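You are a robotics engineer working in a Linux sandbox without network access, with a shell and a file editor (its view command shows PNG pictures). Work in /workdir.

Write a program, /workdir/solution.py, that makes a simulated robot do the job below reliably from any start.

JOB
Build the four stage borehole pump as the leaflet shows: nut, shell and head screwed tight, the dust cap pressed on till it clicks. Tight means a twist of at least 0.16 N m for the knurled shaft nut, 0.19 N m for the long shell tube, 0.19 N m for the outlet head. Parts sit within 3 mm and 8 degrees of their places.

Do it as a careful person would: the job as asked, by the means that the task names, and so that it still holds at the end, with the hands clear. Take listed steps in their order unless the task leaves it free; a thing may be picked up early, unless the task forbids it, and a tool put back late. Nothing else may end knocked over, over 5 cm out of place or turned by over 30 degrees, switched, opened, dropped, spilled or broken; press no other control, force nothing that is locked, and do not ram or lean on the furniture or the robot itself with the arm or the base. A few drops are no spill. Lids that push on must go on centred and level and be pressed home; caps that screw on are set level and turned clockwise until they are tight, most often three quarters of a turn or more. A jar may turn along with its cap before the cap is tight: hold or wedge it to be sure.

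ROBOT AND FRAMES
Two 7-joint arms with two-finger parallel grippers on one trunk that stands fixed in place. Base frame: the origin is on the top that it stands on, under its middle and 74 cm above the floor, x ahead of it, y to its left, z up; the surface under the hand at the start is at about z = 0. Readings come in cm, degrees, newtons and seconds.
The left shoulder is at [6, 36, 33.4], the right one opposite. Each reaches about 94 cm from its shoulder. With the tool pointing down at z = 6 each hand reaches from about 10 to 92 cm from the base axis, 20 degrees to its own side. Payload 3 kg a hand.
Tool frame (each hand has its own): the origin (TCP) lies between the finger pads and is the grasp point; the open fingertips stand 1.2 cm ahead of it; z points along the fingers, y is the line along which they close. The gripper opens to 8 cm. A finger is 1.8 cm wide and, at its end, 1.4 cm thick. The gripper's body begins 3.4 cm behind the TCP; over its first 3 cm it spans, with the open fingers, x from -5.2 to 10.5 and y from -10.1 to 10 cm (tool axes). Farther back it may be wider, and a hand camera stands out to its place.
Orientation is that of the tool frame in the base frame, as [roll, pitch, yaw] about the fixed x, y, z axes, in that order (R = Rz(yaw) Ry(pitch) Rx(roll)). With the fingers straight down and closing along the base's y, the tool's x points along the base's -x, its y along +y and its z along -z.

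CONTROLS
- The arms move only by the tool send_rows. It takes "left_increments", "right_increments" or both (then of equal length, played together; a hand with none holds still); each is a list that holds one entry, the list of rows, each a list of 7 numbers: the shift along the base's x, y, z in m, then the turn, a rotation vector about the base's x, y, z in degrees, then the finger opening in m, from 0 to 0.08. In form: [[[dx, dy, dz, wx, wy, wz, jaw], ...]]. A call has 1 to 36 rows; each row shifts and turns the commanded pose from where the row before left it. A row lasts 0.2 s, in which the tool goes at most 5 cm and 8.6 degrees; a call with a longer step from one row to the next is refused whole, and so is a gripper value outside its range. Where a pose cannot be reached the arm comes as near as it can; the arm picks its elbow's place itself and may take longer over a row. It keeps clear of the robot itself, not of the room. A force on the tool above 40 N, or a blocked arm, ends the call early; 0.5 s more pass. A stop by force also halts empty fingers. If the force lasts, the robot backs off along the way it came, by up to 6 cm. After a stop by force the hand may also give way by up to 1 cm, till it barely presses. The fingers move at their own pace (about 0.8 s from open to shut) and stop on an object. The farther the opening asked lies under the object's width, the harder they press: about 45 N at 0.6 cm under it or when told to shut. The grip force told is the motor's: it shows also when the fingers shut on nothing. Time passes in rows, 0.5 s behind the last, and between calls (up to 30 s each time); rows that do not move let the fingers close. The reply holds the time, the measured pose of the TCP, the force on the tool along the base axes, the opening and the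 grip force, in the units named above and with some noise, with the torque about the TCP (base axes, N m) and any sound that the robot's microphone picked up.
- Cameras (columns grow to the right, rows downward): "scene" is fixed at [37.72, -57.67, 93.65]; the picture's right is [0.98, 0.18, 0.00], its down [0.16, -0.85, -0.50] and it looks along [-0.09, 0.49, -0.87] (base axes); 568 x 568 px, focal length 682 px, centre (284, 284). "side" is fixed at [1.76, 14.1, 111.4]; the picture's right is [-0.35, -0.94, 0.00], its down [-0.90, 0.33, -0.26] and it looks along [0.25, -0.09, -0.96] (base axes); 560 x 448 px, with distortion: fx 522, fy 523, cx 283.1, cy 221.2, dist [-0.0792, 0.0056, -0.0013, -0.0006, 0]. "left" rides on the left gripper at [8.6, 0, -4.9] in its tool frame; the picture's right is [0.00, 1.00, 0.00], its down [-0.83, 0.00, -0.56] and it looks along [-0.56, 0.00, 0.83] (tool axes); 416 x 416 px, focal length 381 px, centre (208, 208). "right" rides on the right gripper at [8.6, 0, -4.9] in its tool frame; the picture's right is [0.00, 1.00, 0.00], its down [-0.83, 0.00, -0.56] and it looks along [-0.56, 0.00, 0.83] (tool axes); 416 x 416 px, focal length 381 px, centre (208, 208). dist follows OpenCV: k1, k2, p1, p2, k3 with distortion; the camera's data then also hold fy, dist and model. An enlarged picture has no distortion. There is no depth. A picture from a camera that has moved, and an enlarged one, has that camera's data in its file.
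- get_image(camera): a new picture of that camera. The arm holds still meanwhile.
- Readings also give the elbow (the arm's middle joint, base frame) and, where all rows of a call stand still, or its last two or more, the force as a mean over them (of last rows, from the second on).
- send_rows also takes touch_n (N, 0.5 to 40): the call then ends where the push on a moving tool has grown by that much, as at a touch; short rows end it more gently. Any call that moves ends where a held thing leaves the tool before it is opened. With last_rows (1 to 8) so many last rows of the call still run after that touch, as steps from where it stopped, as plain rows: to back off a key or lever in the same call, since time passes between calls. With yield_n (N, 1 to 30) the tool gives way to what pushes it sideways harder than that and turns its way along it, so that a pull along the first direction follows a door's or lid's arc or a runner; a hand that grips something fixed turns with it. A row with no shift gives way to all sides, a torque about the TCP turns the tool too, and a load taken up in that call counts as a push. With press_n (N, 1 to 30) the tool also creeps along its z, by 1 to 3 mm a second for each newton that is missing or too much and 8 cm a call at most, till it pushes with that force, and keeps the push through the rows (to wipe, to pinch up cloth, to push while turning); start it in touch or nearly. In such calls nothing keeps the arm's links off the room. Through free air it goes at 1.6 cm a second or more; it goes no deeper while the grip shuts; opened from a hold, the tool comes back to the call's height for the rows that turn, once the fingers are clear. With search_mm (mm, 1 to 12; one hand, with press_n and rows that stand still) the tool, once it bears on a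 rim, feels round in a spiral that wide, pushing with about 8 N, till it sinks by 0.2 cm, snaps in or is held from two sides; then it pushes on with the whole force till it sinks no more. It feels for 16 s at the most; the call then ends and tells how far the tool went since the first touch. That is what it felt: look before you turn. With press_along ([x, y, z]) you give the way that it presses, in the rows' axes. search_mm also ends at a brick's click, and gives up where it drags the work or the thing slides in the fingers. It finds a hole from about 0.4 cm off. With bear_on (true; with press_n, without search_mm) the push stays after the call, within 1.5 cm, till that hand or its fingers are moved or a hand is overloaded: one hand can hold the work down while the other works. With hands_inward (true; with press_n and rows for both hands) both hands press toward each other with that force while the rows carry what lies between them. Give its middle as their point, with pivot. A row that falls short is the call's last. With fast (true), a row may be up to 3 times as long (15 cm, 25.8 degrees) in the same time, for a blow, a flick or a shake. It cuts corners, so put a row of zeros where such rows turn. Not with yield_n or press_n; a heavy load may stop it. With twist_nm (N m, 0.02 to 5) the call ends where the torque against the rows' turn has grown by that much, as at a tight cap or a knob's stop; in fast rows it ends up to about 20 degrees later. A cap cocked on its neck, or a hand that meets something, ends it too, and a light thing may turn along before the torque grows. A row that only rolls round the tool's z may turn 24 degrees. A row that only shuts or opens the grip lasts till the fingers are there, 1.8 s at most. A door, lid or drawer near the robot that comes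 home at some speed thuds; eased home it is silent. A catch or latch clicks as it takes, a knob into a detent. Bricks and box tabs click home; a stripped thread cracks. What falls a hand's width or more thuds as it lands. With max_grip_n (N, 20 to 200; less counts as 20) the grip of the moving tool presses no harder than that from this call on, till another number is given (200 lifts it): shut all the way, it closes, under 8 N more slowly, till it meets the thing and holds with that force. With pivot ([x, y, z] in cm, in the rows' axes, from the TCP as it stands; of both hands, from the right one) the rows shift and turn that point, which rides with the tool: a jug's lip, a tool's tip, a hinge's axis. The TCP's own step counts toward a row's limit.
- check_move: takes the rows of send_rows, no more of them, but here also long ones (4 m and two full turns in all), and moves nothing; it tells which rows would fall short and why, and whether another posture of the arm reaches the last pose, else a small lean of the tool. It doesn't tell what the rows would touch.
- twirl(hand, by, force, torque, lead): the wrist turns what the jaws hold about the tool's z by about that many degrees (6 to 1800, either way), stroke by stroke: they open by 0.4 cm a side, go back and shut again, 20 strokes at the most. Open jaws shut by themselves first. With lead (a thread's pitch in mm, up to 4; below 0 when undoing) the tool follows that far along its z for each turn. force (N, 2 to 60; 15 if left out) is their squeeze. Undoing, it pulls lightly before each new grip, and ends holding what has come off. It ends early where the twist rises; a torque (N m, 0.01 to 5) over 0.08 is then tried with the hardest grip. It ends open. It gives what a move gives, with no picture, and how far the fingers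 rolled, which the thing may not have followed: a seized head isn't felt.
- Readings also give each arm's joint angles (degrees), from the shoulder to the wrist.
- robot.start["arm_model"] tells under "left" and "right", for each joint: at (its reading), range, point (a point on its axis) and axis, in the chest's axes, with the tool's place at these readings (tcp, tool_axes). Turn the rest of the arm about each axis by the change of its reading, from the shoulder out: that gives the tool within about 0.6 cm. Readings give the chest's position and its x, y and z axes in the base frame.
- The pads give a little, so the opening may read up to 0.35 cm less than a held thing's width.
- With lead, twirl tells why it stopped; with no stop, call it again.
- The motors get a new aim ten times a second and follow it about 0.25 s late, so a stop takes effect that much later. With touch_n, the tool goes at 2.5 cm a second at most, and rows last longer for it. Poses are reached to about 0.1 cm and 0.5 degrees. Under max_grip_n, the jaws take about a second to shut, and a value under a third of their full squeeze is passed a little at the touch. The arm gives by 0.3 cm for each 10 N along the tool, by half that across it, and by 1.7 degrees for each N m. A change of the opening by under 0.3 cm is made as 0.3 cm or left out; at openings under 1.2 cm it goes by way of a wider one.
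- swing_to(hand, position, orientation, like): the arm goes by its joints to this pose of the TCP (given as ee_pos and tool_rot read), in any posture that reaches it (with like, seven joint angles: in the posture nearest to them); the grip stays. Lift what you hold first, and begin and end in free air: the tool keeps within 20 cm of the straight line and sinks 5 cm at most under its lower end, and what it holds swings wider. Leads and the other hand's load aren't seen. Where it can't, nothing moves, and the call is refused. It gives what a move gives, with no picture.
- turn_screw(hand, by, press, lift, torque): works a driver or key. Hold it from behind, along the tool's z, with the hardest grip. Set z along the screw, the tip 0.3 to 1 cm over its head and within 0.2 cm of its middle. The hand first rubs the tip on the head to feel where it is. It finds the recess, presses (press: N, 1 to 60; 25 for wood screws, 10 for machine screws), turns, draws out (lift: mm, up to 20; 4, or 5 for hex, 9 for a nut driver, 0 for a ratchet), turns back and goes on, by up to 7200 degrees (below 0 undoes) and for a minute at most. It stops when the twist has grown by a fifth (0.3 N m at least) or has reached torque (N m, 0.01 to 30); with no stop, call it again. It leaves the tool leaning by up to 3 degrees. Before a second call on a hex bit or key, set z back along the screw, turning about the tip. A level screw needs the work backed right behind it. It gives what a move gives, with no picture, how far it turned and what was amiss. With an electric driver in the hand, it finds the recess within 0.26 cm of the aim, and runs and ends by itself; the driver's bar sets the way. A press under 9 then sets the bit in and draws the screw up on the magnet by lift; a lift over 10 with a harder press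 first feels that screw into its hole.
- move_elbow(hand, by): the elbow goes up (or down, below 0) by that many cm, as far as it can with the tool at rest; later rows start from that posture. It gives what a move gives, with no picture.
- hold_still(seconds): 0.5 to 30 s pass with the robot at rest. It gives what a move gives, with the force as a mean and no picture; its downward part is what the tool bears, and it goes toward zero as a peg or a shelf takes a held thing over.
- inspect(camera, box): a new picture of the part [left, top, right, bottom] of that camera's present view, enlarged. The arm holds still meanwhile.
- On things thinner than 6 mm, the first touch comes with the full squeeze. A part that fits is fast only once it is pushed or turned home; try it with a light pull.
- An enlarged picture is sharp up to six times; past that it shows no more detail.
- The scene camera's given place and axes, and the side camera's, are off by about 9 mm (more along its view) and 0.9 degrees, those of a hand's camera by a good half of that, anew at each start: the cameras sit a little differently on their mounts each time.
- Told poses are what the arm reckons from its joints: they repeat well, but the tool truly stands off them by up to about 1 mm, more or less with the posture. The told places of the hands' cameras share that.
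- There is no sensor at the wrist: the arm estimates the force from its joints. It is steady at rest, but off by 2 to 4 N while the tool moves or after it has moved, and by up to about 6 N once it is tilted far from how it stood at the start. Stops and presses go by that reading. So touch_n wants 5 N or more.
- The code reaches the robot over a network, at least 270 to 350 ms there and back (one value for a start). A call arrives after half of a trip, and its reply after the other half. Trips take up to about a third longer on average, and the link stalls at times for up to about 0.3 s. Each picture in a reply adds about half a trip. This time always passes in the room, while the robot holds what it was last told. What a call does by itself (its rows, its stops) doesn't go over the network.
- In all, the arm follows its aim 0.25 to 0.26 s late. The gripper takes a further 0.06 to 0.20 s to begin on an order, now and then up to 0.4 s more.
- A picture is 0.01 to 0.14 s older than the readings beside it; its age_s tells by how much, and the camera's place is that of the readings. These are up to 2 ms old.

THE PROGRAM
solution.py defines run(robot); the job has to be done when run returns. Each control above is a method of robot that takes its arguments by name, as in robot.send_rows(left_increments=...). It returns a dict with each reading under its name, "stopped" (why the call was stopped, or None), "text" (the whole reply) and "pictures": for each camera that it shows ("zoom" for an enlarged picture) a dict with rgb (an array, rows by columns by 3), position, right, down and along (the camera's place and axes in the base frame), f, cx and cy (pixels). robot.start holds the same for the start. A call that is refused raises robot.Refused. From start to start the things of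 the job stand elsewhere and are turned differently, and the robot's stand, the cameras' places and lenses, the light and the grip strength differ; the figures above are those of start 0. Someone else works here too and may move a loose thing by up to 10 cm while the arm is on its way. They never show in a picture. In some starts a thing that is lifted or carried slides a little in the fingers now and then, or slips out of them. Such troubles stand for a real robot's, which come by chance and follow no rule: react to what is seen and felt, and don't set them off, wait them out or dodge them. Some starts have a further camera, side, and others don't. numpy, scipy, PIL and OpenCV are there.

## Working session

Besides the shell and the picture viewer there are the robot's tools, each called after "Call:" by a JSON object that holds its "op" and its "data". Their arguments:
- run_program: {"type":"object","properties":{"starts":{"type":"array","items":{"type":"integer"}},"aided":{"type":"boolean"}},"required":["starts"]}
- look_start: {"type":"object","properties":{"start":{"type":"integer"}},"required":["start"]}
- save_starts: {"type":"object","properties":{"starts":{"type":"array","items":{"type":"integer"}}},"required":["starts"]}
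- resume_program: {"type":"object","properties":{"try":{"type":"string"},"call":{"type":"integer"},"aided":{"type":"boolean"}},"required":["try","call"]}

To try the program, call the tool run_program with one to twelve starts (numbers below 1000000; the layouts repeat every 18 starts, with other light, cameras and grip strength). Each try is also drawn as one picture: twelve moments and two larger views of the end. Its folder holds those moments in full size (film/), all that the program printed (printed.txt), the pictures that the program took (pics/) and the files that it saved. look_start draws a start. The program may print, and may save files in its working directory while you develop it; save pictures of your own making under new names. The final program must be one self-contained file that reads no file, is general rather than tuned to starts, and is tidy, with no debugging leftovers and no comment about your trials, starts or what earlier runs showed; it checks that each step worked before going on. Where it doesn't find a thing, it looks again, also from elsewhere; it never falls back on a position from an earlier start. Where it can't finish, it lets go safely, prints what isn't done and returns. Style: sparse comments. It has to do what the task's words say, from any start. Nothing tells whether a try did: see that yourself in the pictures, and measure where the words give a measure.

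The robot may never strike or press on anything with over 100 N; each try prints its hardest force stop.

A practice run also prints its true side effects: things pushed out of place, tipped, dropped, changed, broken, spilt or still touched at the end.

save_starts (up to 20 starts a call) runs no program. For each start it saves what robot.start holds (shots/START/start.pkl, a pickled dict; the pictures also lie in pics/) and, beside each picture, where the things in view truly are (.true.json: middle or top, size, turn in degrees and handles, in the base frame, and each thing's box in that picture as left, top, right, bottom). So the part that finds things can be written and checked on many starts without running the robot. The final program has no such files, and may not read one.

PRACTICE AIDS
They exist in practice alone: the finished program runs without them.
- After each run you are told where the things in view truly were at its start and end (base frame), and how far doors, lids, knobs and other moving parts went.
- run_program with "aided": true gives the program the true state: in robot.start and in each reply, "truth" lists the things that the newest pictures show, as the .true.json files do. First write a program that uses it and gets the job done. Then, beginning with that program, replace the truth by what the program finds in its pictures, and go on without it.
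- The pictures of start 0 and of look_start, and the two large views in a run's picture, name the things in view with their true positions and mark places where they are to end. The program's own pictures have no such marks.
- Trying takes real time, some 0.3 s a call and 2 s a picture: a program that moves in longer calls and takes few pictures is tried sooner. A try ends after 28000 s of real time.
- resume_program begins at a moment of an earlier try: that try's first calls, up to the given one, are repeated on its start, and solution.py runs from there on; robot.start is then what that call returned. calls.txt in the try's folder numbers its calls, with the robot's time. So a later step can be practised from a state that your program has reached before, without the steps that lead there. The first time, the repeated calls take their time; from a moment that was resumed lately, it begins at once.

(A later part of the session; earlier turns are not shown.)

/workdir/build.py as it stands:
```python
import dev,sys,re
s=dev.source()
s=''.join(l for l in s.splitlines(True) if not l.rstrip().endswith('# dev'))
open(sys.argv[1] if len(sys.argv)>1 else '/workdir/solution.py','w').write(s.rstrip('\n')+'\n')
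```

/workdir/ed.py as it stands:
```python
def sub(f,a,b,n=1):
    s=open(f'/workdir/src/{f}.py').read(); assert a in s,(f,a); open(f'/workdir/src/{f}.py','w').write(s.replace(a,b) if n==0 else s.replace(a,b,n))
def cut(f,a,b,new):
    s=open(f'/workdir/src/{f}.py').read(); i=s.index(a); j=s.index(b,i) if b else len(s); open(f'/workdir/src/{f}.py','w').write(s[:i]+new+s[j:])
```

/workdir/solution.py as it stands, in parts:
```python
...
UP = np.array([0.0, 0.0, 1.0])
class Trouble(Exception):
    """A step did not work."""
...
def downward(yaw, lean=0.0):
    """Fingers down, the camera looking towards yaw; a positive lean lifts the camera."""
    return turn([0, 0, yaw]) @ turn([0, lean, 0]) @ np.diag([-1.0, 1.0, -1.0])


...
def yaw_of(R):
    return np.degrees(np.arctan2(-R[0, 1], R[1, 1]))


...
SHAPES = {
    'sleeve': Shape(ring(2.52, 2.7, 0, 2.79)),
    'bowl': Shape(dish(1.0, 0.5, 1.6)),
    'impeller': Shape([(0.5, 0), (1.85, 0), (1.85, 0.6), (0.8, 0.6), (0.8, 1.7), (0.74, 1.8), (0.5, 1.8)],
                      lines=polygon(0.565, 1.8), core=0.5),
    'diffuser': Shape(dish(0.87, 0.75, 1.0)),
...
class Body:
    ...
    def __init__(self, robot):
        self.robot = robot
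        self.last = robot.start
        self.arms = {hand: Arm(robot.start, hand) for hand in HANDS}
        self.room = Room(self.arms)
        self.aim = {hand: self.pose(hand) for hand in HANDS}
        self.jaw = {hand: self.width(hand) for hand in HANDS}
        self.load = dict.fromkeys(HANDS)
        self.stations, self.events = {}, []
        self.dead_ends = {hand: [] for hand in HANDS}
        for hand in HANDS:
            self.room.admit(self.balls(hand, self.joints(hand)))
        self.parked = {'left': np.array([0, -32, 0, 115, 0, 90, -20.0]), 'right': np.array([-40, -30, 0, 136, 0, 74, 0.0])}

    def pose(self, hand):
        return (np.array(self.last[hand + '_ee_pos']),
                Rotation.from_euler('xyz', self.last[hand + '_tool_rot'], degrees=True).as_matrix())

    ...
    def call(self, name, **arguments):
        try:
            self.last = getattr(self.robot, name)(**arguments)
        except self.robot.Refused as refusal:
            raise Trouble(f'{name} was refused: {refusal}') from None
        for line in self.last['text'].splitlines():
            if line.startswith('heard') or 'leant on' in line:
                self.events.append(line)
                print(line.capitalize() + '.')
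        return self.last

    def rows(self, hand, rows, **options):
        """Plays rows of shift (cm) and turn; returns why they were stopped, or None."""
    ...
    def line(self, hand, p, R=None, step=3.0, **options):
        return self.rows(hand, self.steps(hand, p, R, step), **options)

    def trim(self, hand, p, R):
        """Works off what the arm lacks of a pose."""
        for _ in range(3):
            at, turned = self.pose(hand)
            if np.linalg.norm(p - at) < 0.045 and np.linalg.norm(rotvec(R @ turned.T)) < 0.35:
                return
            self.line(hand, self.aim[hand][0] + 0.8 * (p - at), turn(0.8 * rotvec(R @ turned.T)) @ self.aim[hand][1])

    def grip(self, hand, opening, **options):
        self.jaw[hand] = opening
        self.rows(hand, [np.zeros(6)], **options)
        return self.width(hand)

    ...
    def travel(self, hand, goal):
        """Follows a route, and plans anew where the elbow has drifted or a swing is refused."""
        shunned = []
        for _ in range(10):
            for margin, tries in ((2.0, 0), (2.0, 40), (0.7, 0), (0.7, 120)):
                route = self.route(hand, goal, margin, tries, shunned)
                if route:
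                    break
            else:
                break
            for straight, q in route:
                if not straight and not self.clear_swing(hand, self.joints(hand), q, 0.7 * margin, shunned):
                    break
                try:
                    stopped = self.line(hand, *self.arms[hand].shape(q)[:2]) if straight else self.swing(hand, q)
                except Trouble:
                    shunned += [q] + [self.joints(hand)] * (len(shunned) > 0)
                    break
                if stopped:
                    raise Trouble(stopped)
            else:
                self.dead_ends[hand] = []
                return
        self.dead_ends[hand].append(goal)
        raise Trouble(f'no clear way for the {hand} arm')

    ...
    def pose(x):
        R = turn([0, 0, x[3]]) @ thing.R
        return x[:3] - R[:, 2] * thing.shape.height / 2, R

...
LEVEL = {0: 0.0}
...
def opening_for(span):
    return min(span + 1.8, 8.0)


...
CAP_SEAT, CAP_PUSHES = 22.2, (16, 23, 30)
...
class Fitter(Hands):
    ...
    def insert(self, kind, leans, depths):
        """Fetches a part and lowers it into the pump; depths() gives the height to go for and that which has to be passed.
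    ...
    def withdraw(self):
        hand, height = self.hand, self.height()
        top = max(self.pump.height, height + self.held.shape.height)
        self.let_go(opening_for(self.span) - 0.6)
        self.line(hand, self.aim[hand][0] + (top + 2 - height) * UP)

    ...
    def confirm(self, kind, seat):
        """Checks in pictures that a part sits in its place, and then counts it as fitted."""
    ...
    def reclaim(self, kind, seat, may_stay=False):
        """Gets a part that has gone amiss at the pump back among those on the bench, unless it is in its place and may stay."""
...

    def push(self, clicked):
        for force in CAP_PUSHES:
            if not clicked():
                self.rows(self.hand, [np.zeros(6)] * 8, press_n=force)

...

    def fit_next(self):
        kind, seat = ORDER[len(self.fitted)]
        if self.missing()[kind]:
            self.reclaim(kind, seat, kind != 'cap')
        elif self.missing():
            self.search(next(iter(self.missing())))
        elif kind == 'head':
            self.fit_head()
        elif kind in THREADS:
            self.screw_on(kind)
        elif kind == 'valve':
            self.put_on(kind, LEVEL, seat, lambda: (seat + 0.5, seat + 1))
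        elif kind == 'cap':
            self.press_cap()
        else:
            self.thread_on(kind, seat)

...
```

View /workdir/runs/068_start255/film.png

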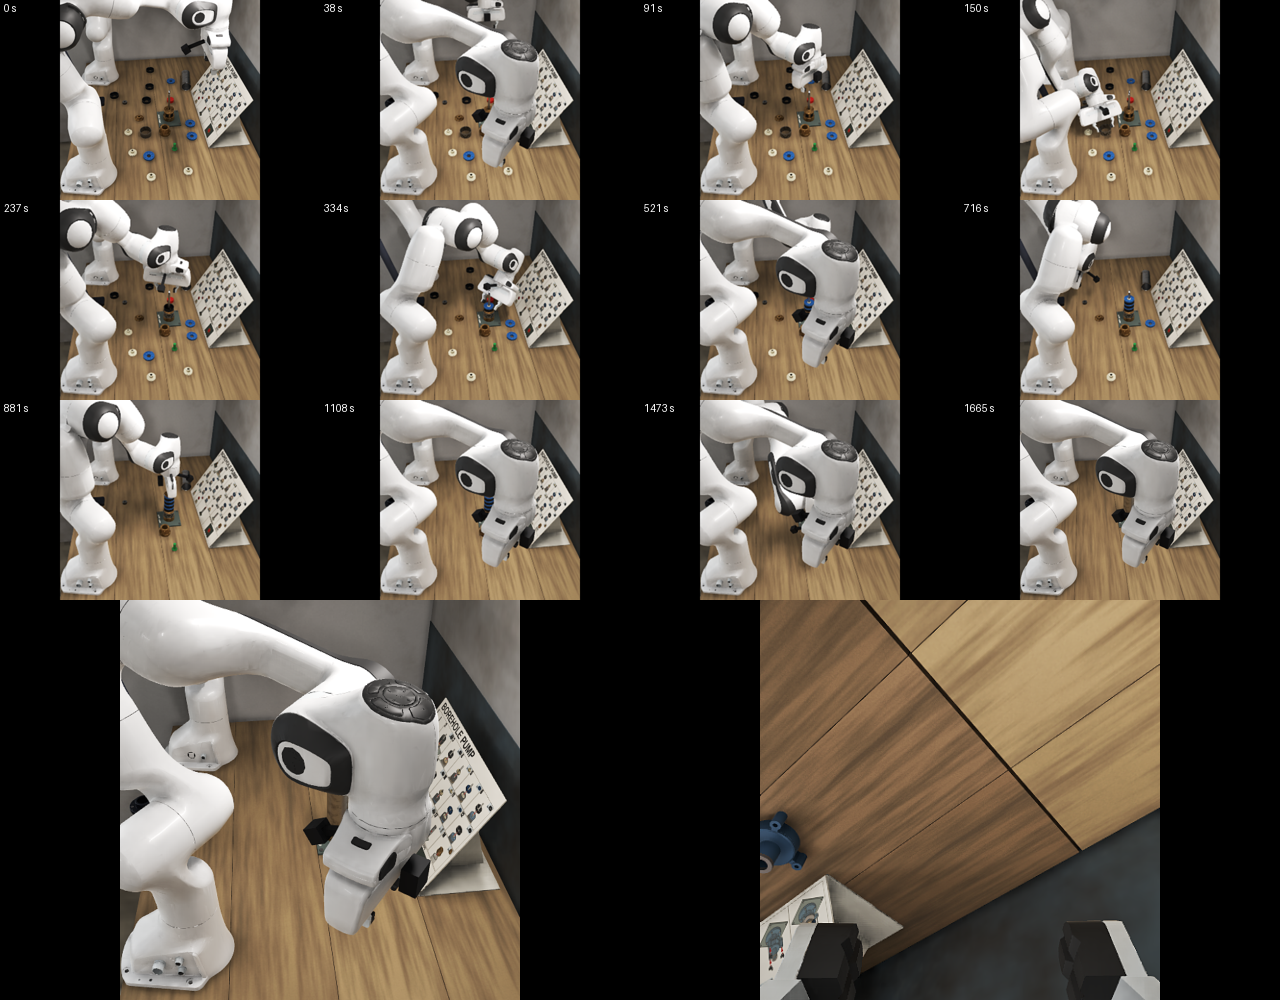

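```bash
cd /workdir && grep -n "events" src/*.py xp3.py; cat > /tmp/e.py <<'EOF'
from ed import *
sub('f_bot','''        self.stations, self.events = {}, []
''','''        self.stations, self.clicked = {}, False
''')
sub('f_bot','''                self.events.append(line)
''','''                self.clicked = (self.clicked or 'snap' in line or 'click' in line) and 'pop' not in line
''')
sub('f_bot','''                if stopped:
                    raise Trouble(stopped)
            else:
''','''                if self.last['stopped']:
                    raise Trouble(stopped)
                if stopped:
                    break
            else:
''')
sub('f_bot','''"""Follows a route, and plans anew where the elbow has drifted or a swing is refused."""''','''"""Follows a route, and plans anew where the elbow has drifted, a leg falls short or a swing is refused."""''')
cut('j_job','    def push(self, clicked):','    def fit_next(self):','''    def push(self):
        for force in CAP_PUSHES:
            if not self.clicked:
                self.rows(self.hand, [np.zeros(6)] * 8, press_n=force)

    def push_from_above(self):
        """Presses the cap's top with the closed fingertips, as a stiff cap slides in a weak grip."""
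        hand = self.hand
        p, R = self.axis + (CAP_SEAT + SHAPES['cap'].height + 1.2) * UP, downward(yaw_of(self.pose(hand)[1]))
        self.grip(hand, 0)
        self.line(hand, p + 1.2 * UP, R)
        self.trim(hand, p + 1.2 * UP, R)
        if self.line(hand, p - 0.7 * UP, step=0.15, touch_n=7):
            self.push()
            if not self.clicked:
                self.line(hand, self.aim[hand][0] - 1.3 * UP, step=0.1)
        self.line(hand, p + 3 * UP)
        self.grip(hand, opening_for(self.span))

    def press_cap(self):
        for _ in range(4):
            self.clicked = False
            if self.insert('cap', LEVEL, lambda: (CAP_SEAT - 0.3, CAP_SEAT + 0.45)):
                self.push()
                self.withdraw()
                if not self.clicked:
                    self.push_from_above()
            if self.clicked and self.confirm('cap', CAP_SEAT):
                return
            self.reclaim('cap', CAP_SEAT)
        raise Trouble('the cap does not click on')

''')
sub('j_job',"self.reclaim(kind, seat, kind != 'cap')","self.reclaim(kind, seat, kind != 'cap' or self.clicked)")
EOF
python3 - < /tmp/e.py; grep -n "events" src/*.py; python3 build.py && python3 -m py_compile solution.py && awk 'length>140' solution.py | wc -l; diff keep/sol_e.py solution.py | head -90; cat runs/0[5-6]*/printed.txt | grep -i "^heard" | sort | uniq -c
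```

```text
src/f_bot.py:24:        self.stations, self.events = {}, []
src/f_bot.py:54:                self.events.append(line)
src/j_job.py:356:        before = len(self.events)
src/j_job.py:359:            return any('snap' in event or 'click' in event for event in self.events[before:])
0
635c635
<         self.stations, self.events = {}, []
---
>         self.stations, self.clicked = {}, False
665c665
<                 self.events.append(line)
---
>                 self.clicked = (self.clicked or 'snap' in line or 'click' in line) and 'pop' not in line
824c824
<         """Follows a route, and plans anew where the elbow has drifted or a swing is refused."""
---
>         """Follows a route, and plans anew where the elbow has drifted, a leg falls short or a swing is refused."""
841c841
<                 if stopped:
---
>                 if self.last['stopped']:
842a843,844
>                 if stopped:
>                     break
2053c2055
<     def push(self, clicked):
---
>     def push(self):
2055c2057
<             if not clicked():
---
>             if not self.clicked:
2058c2060
<     def push_from_above(self, clicked):
---
>     def push_from_above(self):
2066,2067c2068,2069
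<             self.push(clicked)
<             if not clicked():
---
>             self.push()
>             if not self.clicked:
2073,2077d2074
<         before = len(self.events)
< 
<         def clicked():
<             return any('snap' in event or 'click' in event for event in self.events[before:])
< 
2078a2076
>             self.clicked = False
2080c2078
<                 self.push(clicked)
---
>                 self.push()
2082,2084c2080,2082
<                 if not clicked():
<                     self.push_from_above(clicked)
<             if clicked() and self.confirm('cap', CAP_SEAT):
---
>                 if not self.clicked:
>                     self.push_from_above()
>             if self.clicked and self.confirm('cap', CAP_SEAT):
2092c2090
<             self.reclaim(kind, seat, kind != 'cap')
---
>             self.reclaim(kind, seat, kind != 'cap' or self.clicked)
      1 Heard: pop.
     47 Heard: snap.
      5 Heard: thud.
```

```bash
cd /workdir && cp solution.py keep/sol_f.py && rm -rf keep/src_f && cp -r src keep/src_f && grep -n "#" solution.py | cut -c1-170; cat src/c_room.py; sed -n 1,60p src/e_parts.py
```

```text
60:# ---------------------------------------------------------------- arms and obstacles
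66:# Balls that cover the links in the square posture: link, offset from its joint, radius. One arm mirrors the other.
234:        # Wide zones to keep out of until the pump has been found.
316:# ---------------------------------------------------------------- fitting shapes to pictures
508:# ---------------------------------------------------------------- the parts
542:# The width between the pads, and how high over the part's foot the fingers end.
545:# The width and the height at which a part is taken that does not stand upright, and the tilts at which it may lie.
612:# ---------------------------------------------------------------- motion
856:# ---------------------------------------------------------------- finding things
858:# Bounds of red and of blue against green, and the radius and height at which a part shows its colour.
927:        # Edge directions as doubled angles, so that both senses of a contrast add up.
1088:# ---------------------------------------------------------------- looking
1302:# ---------------------------------------------------------------- picking and placing
1304:# Leans of the hand with what each costs. At 45 degrees the shaft passes the palm, so a part can be lowered far down it.
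1726:# ---------------------------------------------------------------- the job
1730:# The height of the foot where the thread begins and where it ends, the pitch in mm, and the twist in N m to turn it with.
LEAFLET_SLOPE, LEAFLET_HEIGHT = np.radians(64), 29


class Room:
    """What the arms have to keep clear of."""

    def __init__(self, arms):
        self.arms = arms
        self.wall_y = arms['left'].shoulder[1] + 14
        self.wall_x = 72.0
        # Wide zones to keep out of until the pump has been found.
        self.leaflet = (50.0, -35.0, 45.0)
        self.plate = (25, -15, 0), (55, 25, 1.2)
        self.pump = [(40, 4, 15, 20)]
        self.bolts, self.things = [], []
        self.feet = [(arm.shoulder[0], arm.shoulder[1], r, top) for arm in arms.values() for r, top in ((7.4, 6), (6.3, 16))]
        self.feet.append((0, 0, 5.3, 8))
        self.bracket, self.blocks = ((-11, -2.8, 8.5), (7.5, 2.8, 11)), []
        for arm in arms.values():
            x, y, _ = arm.shoulder
            self.blocks += [((x - 16, y - 9.6, 0), (x + 1, y + 9.6, 2.5)), ((x - 14, y - 7.5, 0), (x, y + 7.5, 11))]
        self.mast = np.array([[-1.5 - 0.18 * z, 0, 9 + z, 3.4] for z in range(0, 90, 4)])

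    def admit(self, balls):
        """The walls lie beyond what the robot takes up."""
        self.wall_x, self.wall_y = np.maximum((balls[:, :2] + balls[:, 3:]).max(0) + 2, (self.wall_x, self.wall_y))

    def settle(self, base, yaw):
        """The leaflet leans behind the pump, and the walls lie beyond it."""
        x, y, _ = base
        half = 5.55 * np.abs(heading(yaw)).sum()
        self.wall_x, self.wall_y = max(self.wall_x, x + 36), max(self.wall_y, y + 57)
        self.leaflet = (x + 14.5, y - 22, y + 22)
        self.plate = (x - half, y - half, 0), (x + half, y + half, 0.55)
        self.bolts = [(*(base + 6.2 * heading(yaw + a))[:2], 0.5, 1.0) for a in range(45, 360, 90)]
        self.pump = [(x, y, 2.85, 7), (x, y, 0.55, SHAFT_TOP)]

    def shows(self, picture, thing):
        """Whether a thing lies where parts can, with nothing known between it and the camera."""
        ray = np.linspace(np.r_[thing.middle(), 0], np.r_[picture.p, 0], 40)[:-8]
        gaps = np.minimum.reduce([self.fixed_gaps(ray), self.stand_gaps(ray), ball_gaps(ray, picture.arms) + 1])
        return ray[0, 0] > -6 and ray[0, 1] > -62 and gaps.min() > 0

    def off_plate(self, thing):
        return box_gaps(np.r_[thing.middle()[:2], 0, 0], *self.plate)

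    def fixed_gaps(self, balls):
        x, y, z, r = np.moveaxis(balls, -1, 0)
        foot, y0, y1 = self.leaflet
        slope = (foot - x) * np.sin(LEAFLET_SLOPE) + z * np.cos(LEAFLET_SLOPE)
        beside = np.maximum(y0 - y, y - y1)
        face = np.maximum(slope, z - LEAFLET_HEIGHT)
        leaflet = np.hypot(np.maximum(face, 0), np.maximum(beside, 0)) + np.minimum(np.maximum(face, beside), 0)
        gaps = np.minimum.reduce([leaflet, self.wall_y - y, self.wall_x - x, x + 27]) - r
        return np.minimum.reduce([gaps, box_gaps(balls, *self.plate), box_gaps(balls, *self.bracket),
                                  post_gaps(balls, self.pump + self.bolts)])

    def stand_gaps(self, balls):
        return np.minimum.reduce([post_gaps(balls, self.feet), ball_gaps(balls, self.mast)]
                                 + [box_gaps(balls, *block) for block in self.blocks])

    def loose_gaps(self, balls, skip=None):
        posts = [post for thing in self.things if thing is not skip for post in thing.posts()]
        gaps = np.full(balls.shape[:-1], 8.0)
        low = balls[..., 2] - balls[..., 3] < 14
        if posts and low.any():
            gaps[low] = post_gaps(balls[low], posts)
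        return gaps

    def hand_gap(self, balls, skip=None):
        """Clearance of a placed hand; its body has to stay well off the robot's stand, its fingers may come near to the bench."""
        body = np.arange(balls.shape[-2]) < len(HAND_BALLS)
        return np.minimum.reduce([self.fixed_gaps(balls), self.loose_gaps(balls, skip), self.stand_gaps(balls) - 2.3 * body,
                                  balls[..., 2] - balls[..., 3] + 0.3 * ~body]).min(-1)

    def gap(self, hand, q, tool, other, skip=None):
        """Clearance of the postures q (n, 7), with more asked of the links than of the hand; and that to the other arm."""
        p, R, links = self.arms[hand].shape(q)
        held = placed(tool, p, R)
        free = links[:, 4:]
        around = np.minimum.reduce([self.fixed_gaps(free[:, 3:]).min(-1), self.stand_gaps(free[:, 3:]).min(-1) - 1,
                                    self.loose_gaps(free, skip).min(-1), (free[..., 2] - free[..., 3]).min(-1)])
        around = np.minimum(around, (self.wall_y - links[:, 7:, 1] - links[:, 7:, 3]).min(-1))
        front = np.concatenate([links[:, 19:], held], 1)
        own = np.linalg.norm(front[:, :, None, :3] - links[:, None, :9, :3], axis=-1)
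        own = (own - front[:, :, None, 3] - links[:, None, :9, 3]).min((1, 2))
        fore = np.linalg.norm(held[:, :, None, :3] - links[:, None, 16:21, :3], axis=-1)
        fore = (fore - held[:, :, None, 3] - links[:, None, 16:21, 3]).min((1, 2))
        apart = ball_gaps(np.concatenate([links, held], 1), other).min(-1)
        return np.minimum.reduce([self.hand_gap(held, skip), around - 1, own - 0.5, fore + 1, apart - 5]), apart


# ---------------------------------------------------------------- the parts

def polygon(radius, z, sides=6, phase=0.0):
    corners = [radius * heading(phase + 360 * i / sides) + z * UP for i in range(sides + 1)]
    return list(zip(corners, corners[1:]))


def ring(inner, outer, low, high):
    return [(inner, low), (outer, low), (outer, high), (inner, high)]


def dish(bore, floor, top):
    return [(bore, 0), (2.0, 0), (2.03, 0.2), (2.46, 0.2), (2.46, top), (2.2, top), (2.1, top - 0.07), (2.1, floor), (bore, floor)]


SEAT, STAGE, HEX_TOP, SHAFT_TOP, TUBE_LENGTH = 6.8, 2.2, 15.87, 18.2, 13.4
BASE_OUTLINE = [(0, 0.7), (2.82, 0.7), (2.82, 2.97), (2.46, 2.97), (2.46, 6.92), (2.38, 7.0), (2.18, 7.0),
                (2.1, 6.92), (2.1, SEAT), (0, SEAT)]
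SHAFT_OUTLINE = [(0, SEAT), (0.45, SEAT), (0.45, 15.95), (0.4, 16.03), (0.4, 18.04), (0.3, SHAFT_TOP), (0, SHAFT_TOP)]
PLATE = polygon(5.5 * 2 ** 0.5, 0.7, 4, 45)
SHAPES = {
    'sleeve': Shape(ring(2.52, 2.7, 0, 2.79)),
    'bowl': Shape(dish(1.0, 0.5, 1.6)),
    'impeller': Shape([(0.5, 0), (1.85, 0), (1.85, 0.6), (0.8, 0.6), (0.8, 1.7), (0.74, 1.8), (0.5, 1.8)],
                      lines=polygon(0.565, 1.8), core=0.5),
    'diffuser': Shape(dish(0.87, 0.75, 1.0)),
    'bearing': Shape([(0.56, 0), (2.0, 0), (2.03, 0.2), (2.35, 0.2), (2.35, 0.51), (1.1, 0.51), (1.1, 1.4), (0.56, 1.4)]),
    'nut': Shape(ring(0.44, 1.23, 0, 1.2)),
    'tube': Shape(ring(2.53, 2.74, 0, TUBE_LENGTH)),
    'head': Shape([(0.88, 0), (2.48, 0), (2.48, 0.8), (2.74, 0.8), (2.74, 1.36), (2.1, 1.36), (2.1, 4.2), (1.46, 4.2), (1.35, 4.1),
                   (1.35, 1.4), (0.88, 1.4)]),
    'valve': Shape([(0, 0), (0.8, 0), (0.8, 0.6), (1.21, 0.6), (1.21, 0.92), (0.6, 0.92), (0.6, 4.19), (0, 4.19)]),
    'cap': Shape([(0, 0), (1.3, 0), (1.3, 0.5), (1.85, 0.5), (1.85, 2.07), (0, 2.07)]),
}
# The width between the pads, and how high over the part's foot the fingers end.
GRIPS = {'sleeve': (5.4, 1.4), 'bowl': (4.92, 0.35), 'impeller': (1.6, 0.75), 'diffuser': (4.92, 0.2), 'bearing': (2.2, 0.68),
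         'nut': (2.46, 0.2), 'tube': (5.48, TUBE_LENGTH - 2.6), 'head': (4.5, 2.0), 'valve': (1.2, 3.1), 'cap': (3.7, 0.8)}
# The width and the height at which a part is taken that does not stand upright, and the tilts at which it may lie.
WAISTS = {'sleeve': (5.4, 1.4, 90), 'bowl': (4.92, 0.9, 90, 180), 'impeller': (3.7, 0.3, 90, 131, 180), 'nut': (2.46, 0.6, 90),
          'diffuser': (4.92, 0.6, 90, 180), 'bearing': (4.7, 0.35, 144, 180), 'tube': (5.48, TUBE_LENGTH - 1.4, 90),
          'head': (5.48, 1.1, 103, 180), 'valve': (1.2, 2.9, 100), 'cap': (3.7, 1.3, 90, 180)}


def hexagon(phase):
    top = polygon(0.52, HEX_TOP, phase=phase)
    return top + [(a, a * [1, 1, 0] + SEAT * UP) for a, _ in top]


def pump_shape(parts=(), phase=None):
    """The base with the parts (kind, height) that are on it."""
    outlines = [outline + [0, z] for kind, z in parts for outline in SHAPES[kind].outlines]
    return Shape(BASE_OUTLINE, SHAFT_OUTLINE, *outlines, lines=PLATE + ([] if phase is None else hexagon(phase)), core=0.45)


class Thing:
    """A part; p is the middle of its foot, the z of R its axis. While it is held, both are in the tool frame."""

    def __init__(self, kind, p, R=np.eye(3)):
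        self.kind, self.shape, self.p, self.R = kind, SHAPES[kind], np.array(p, float), R
        self.either_way = kind in ('tube', 'sleeve', 'nut')
```

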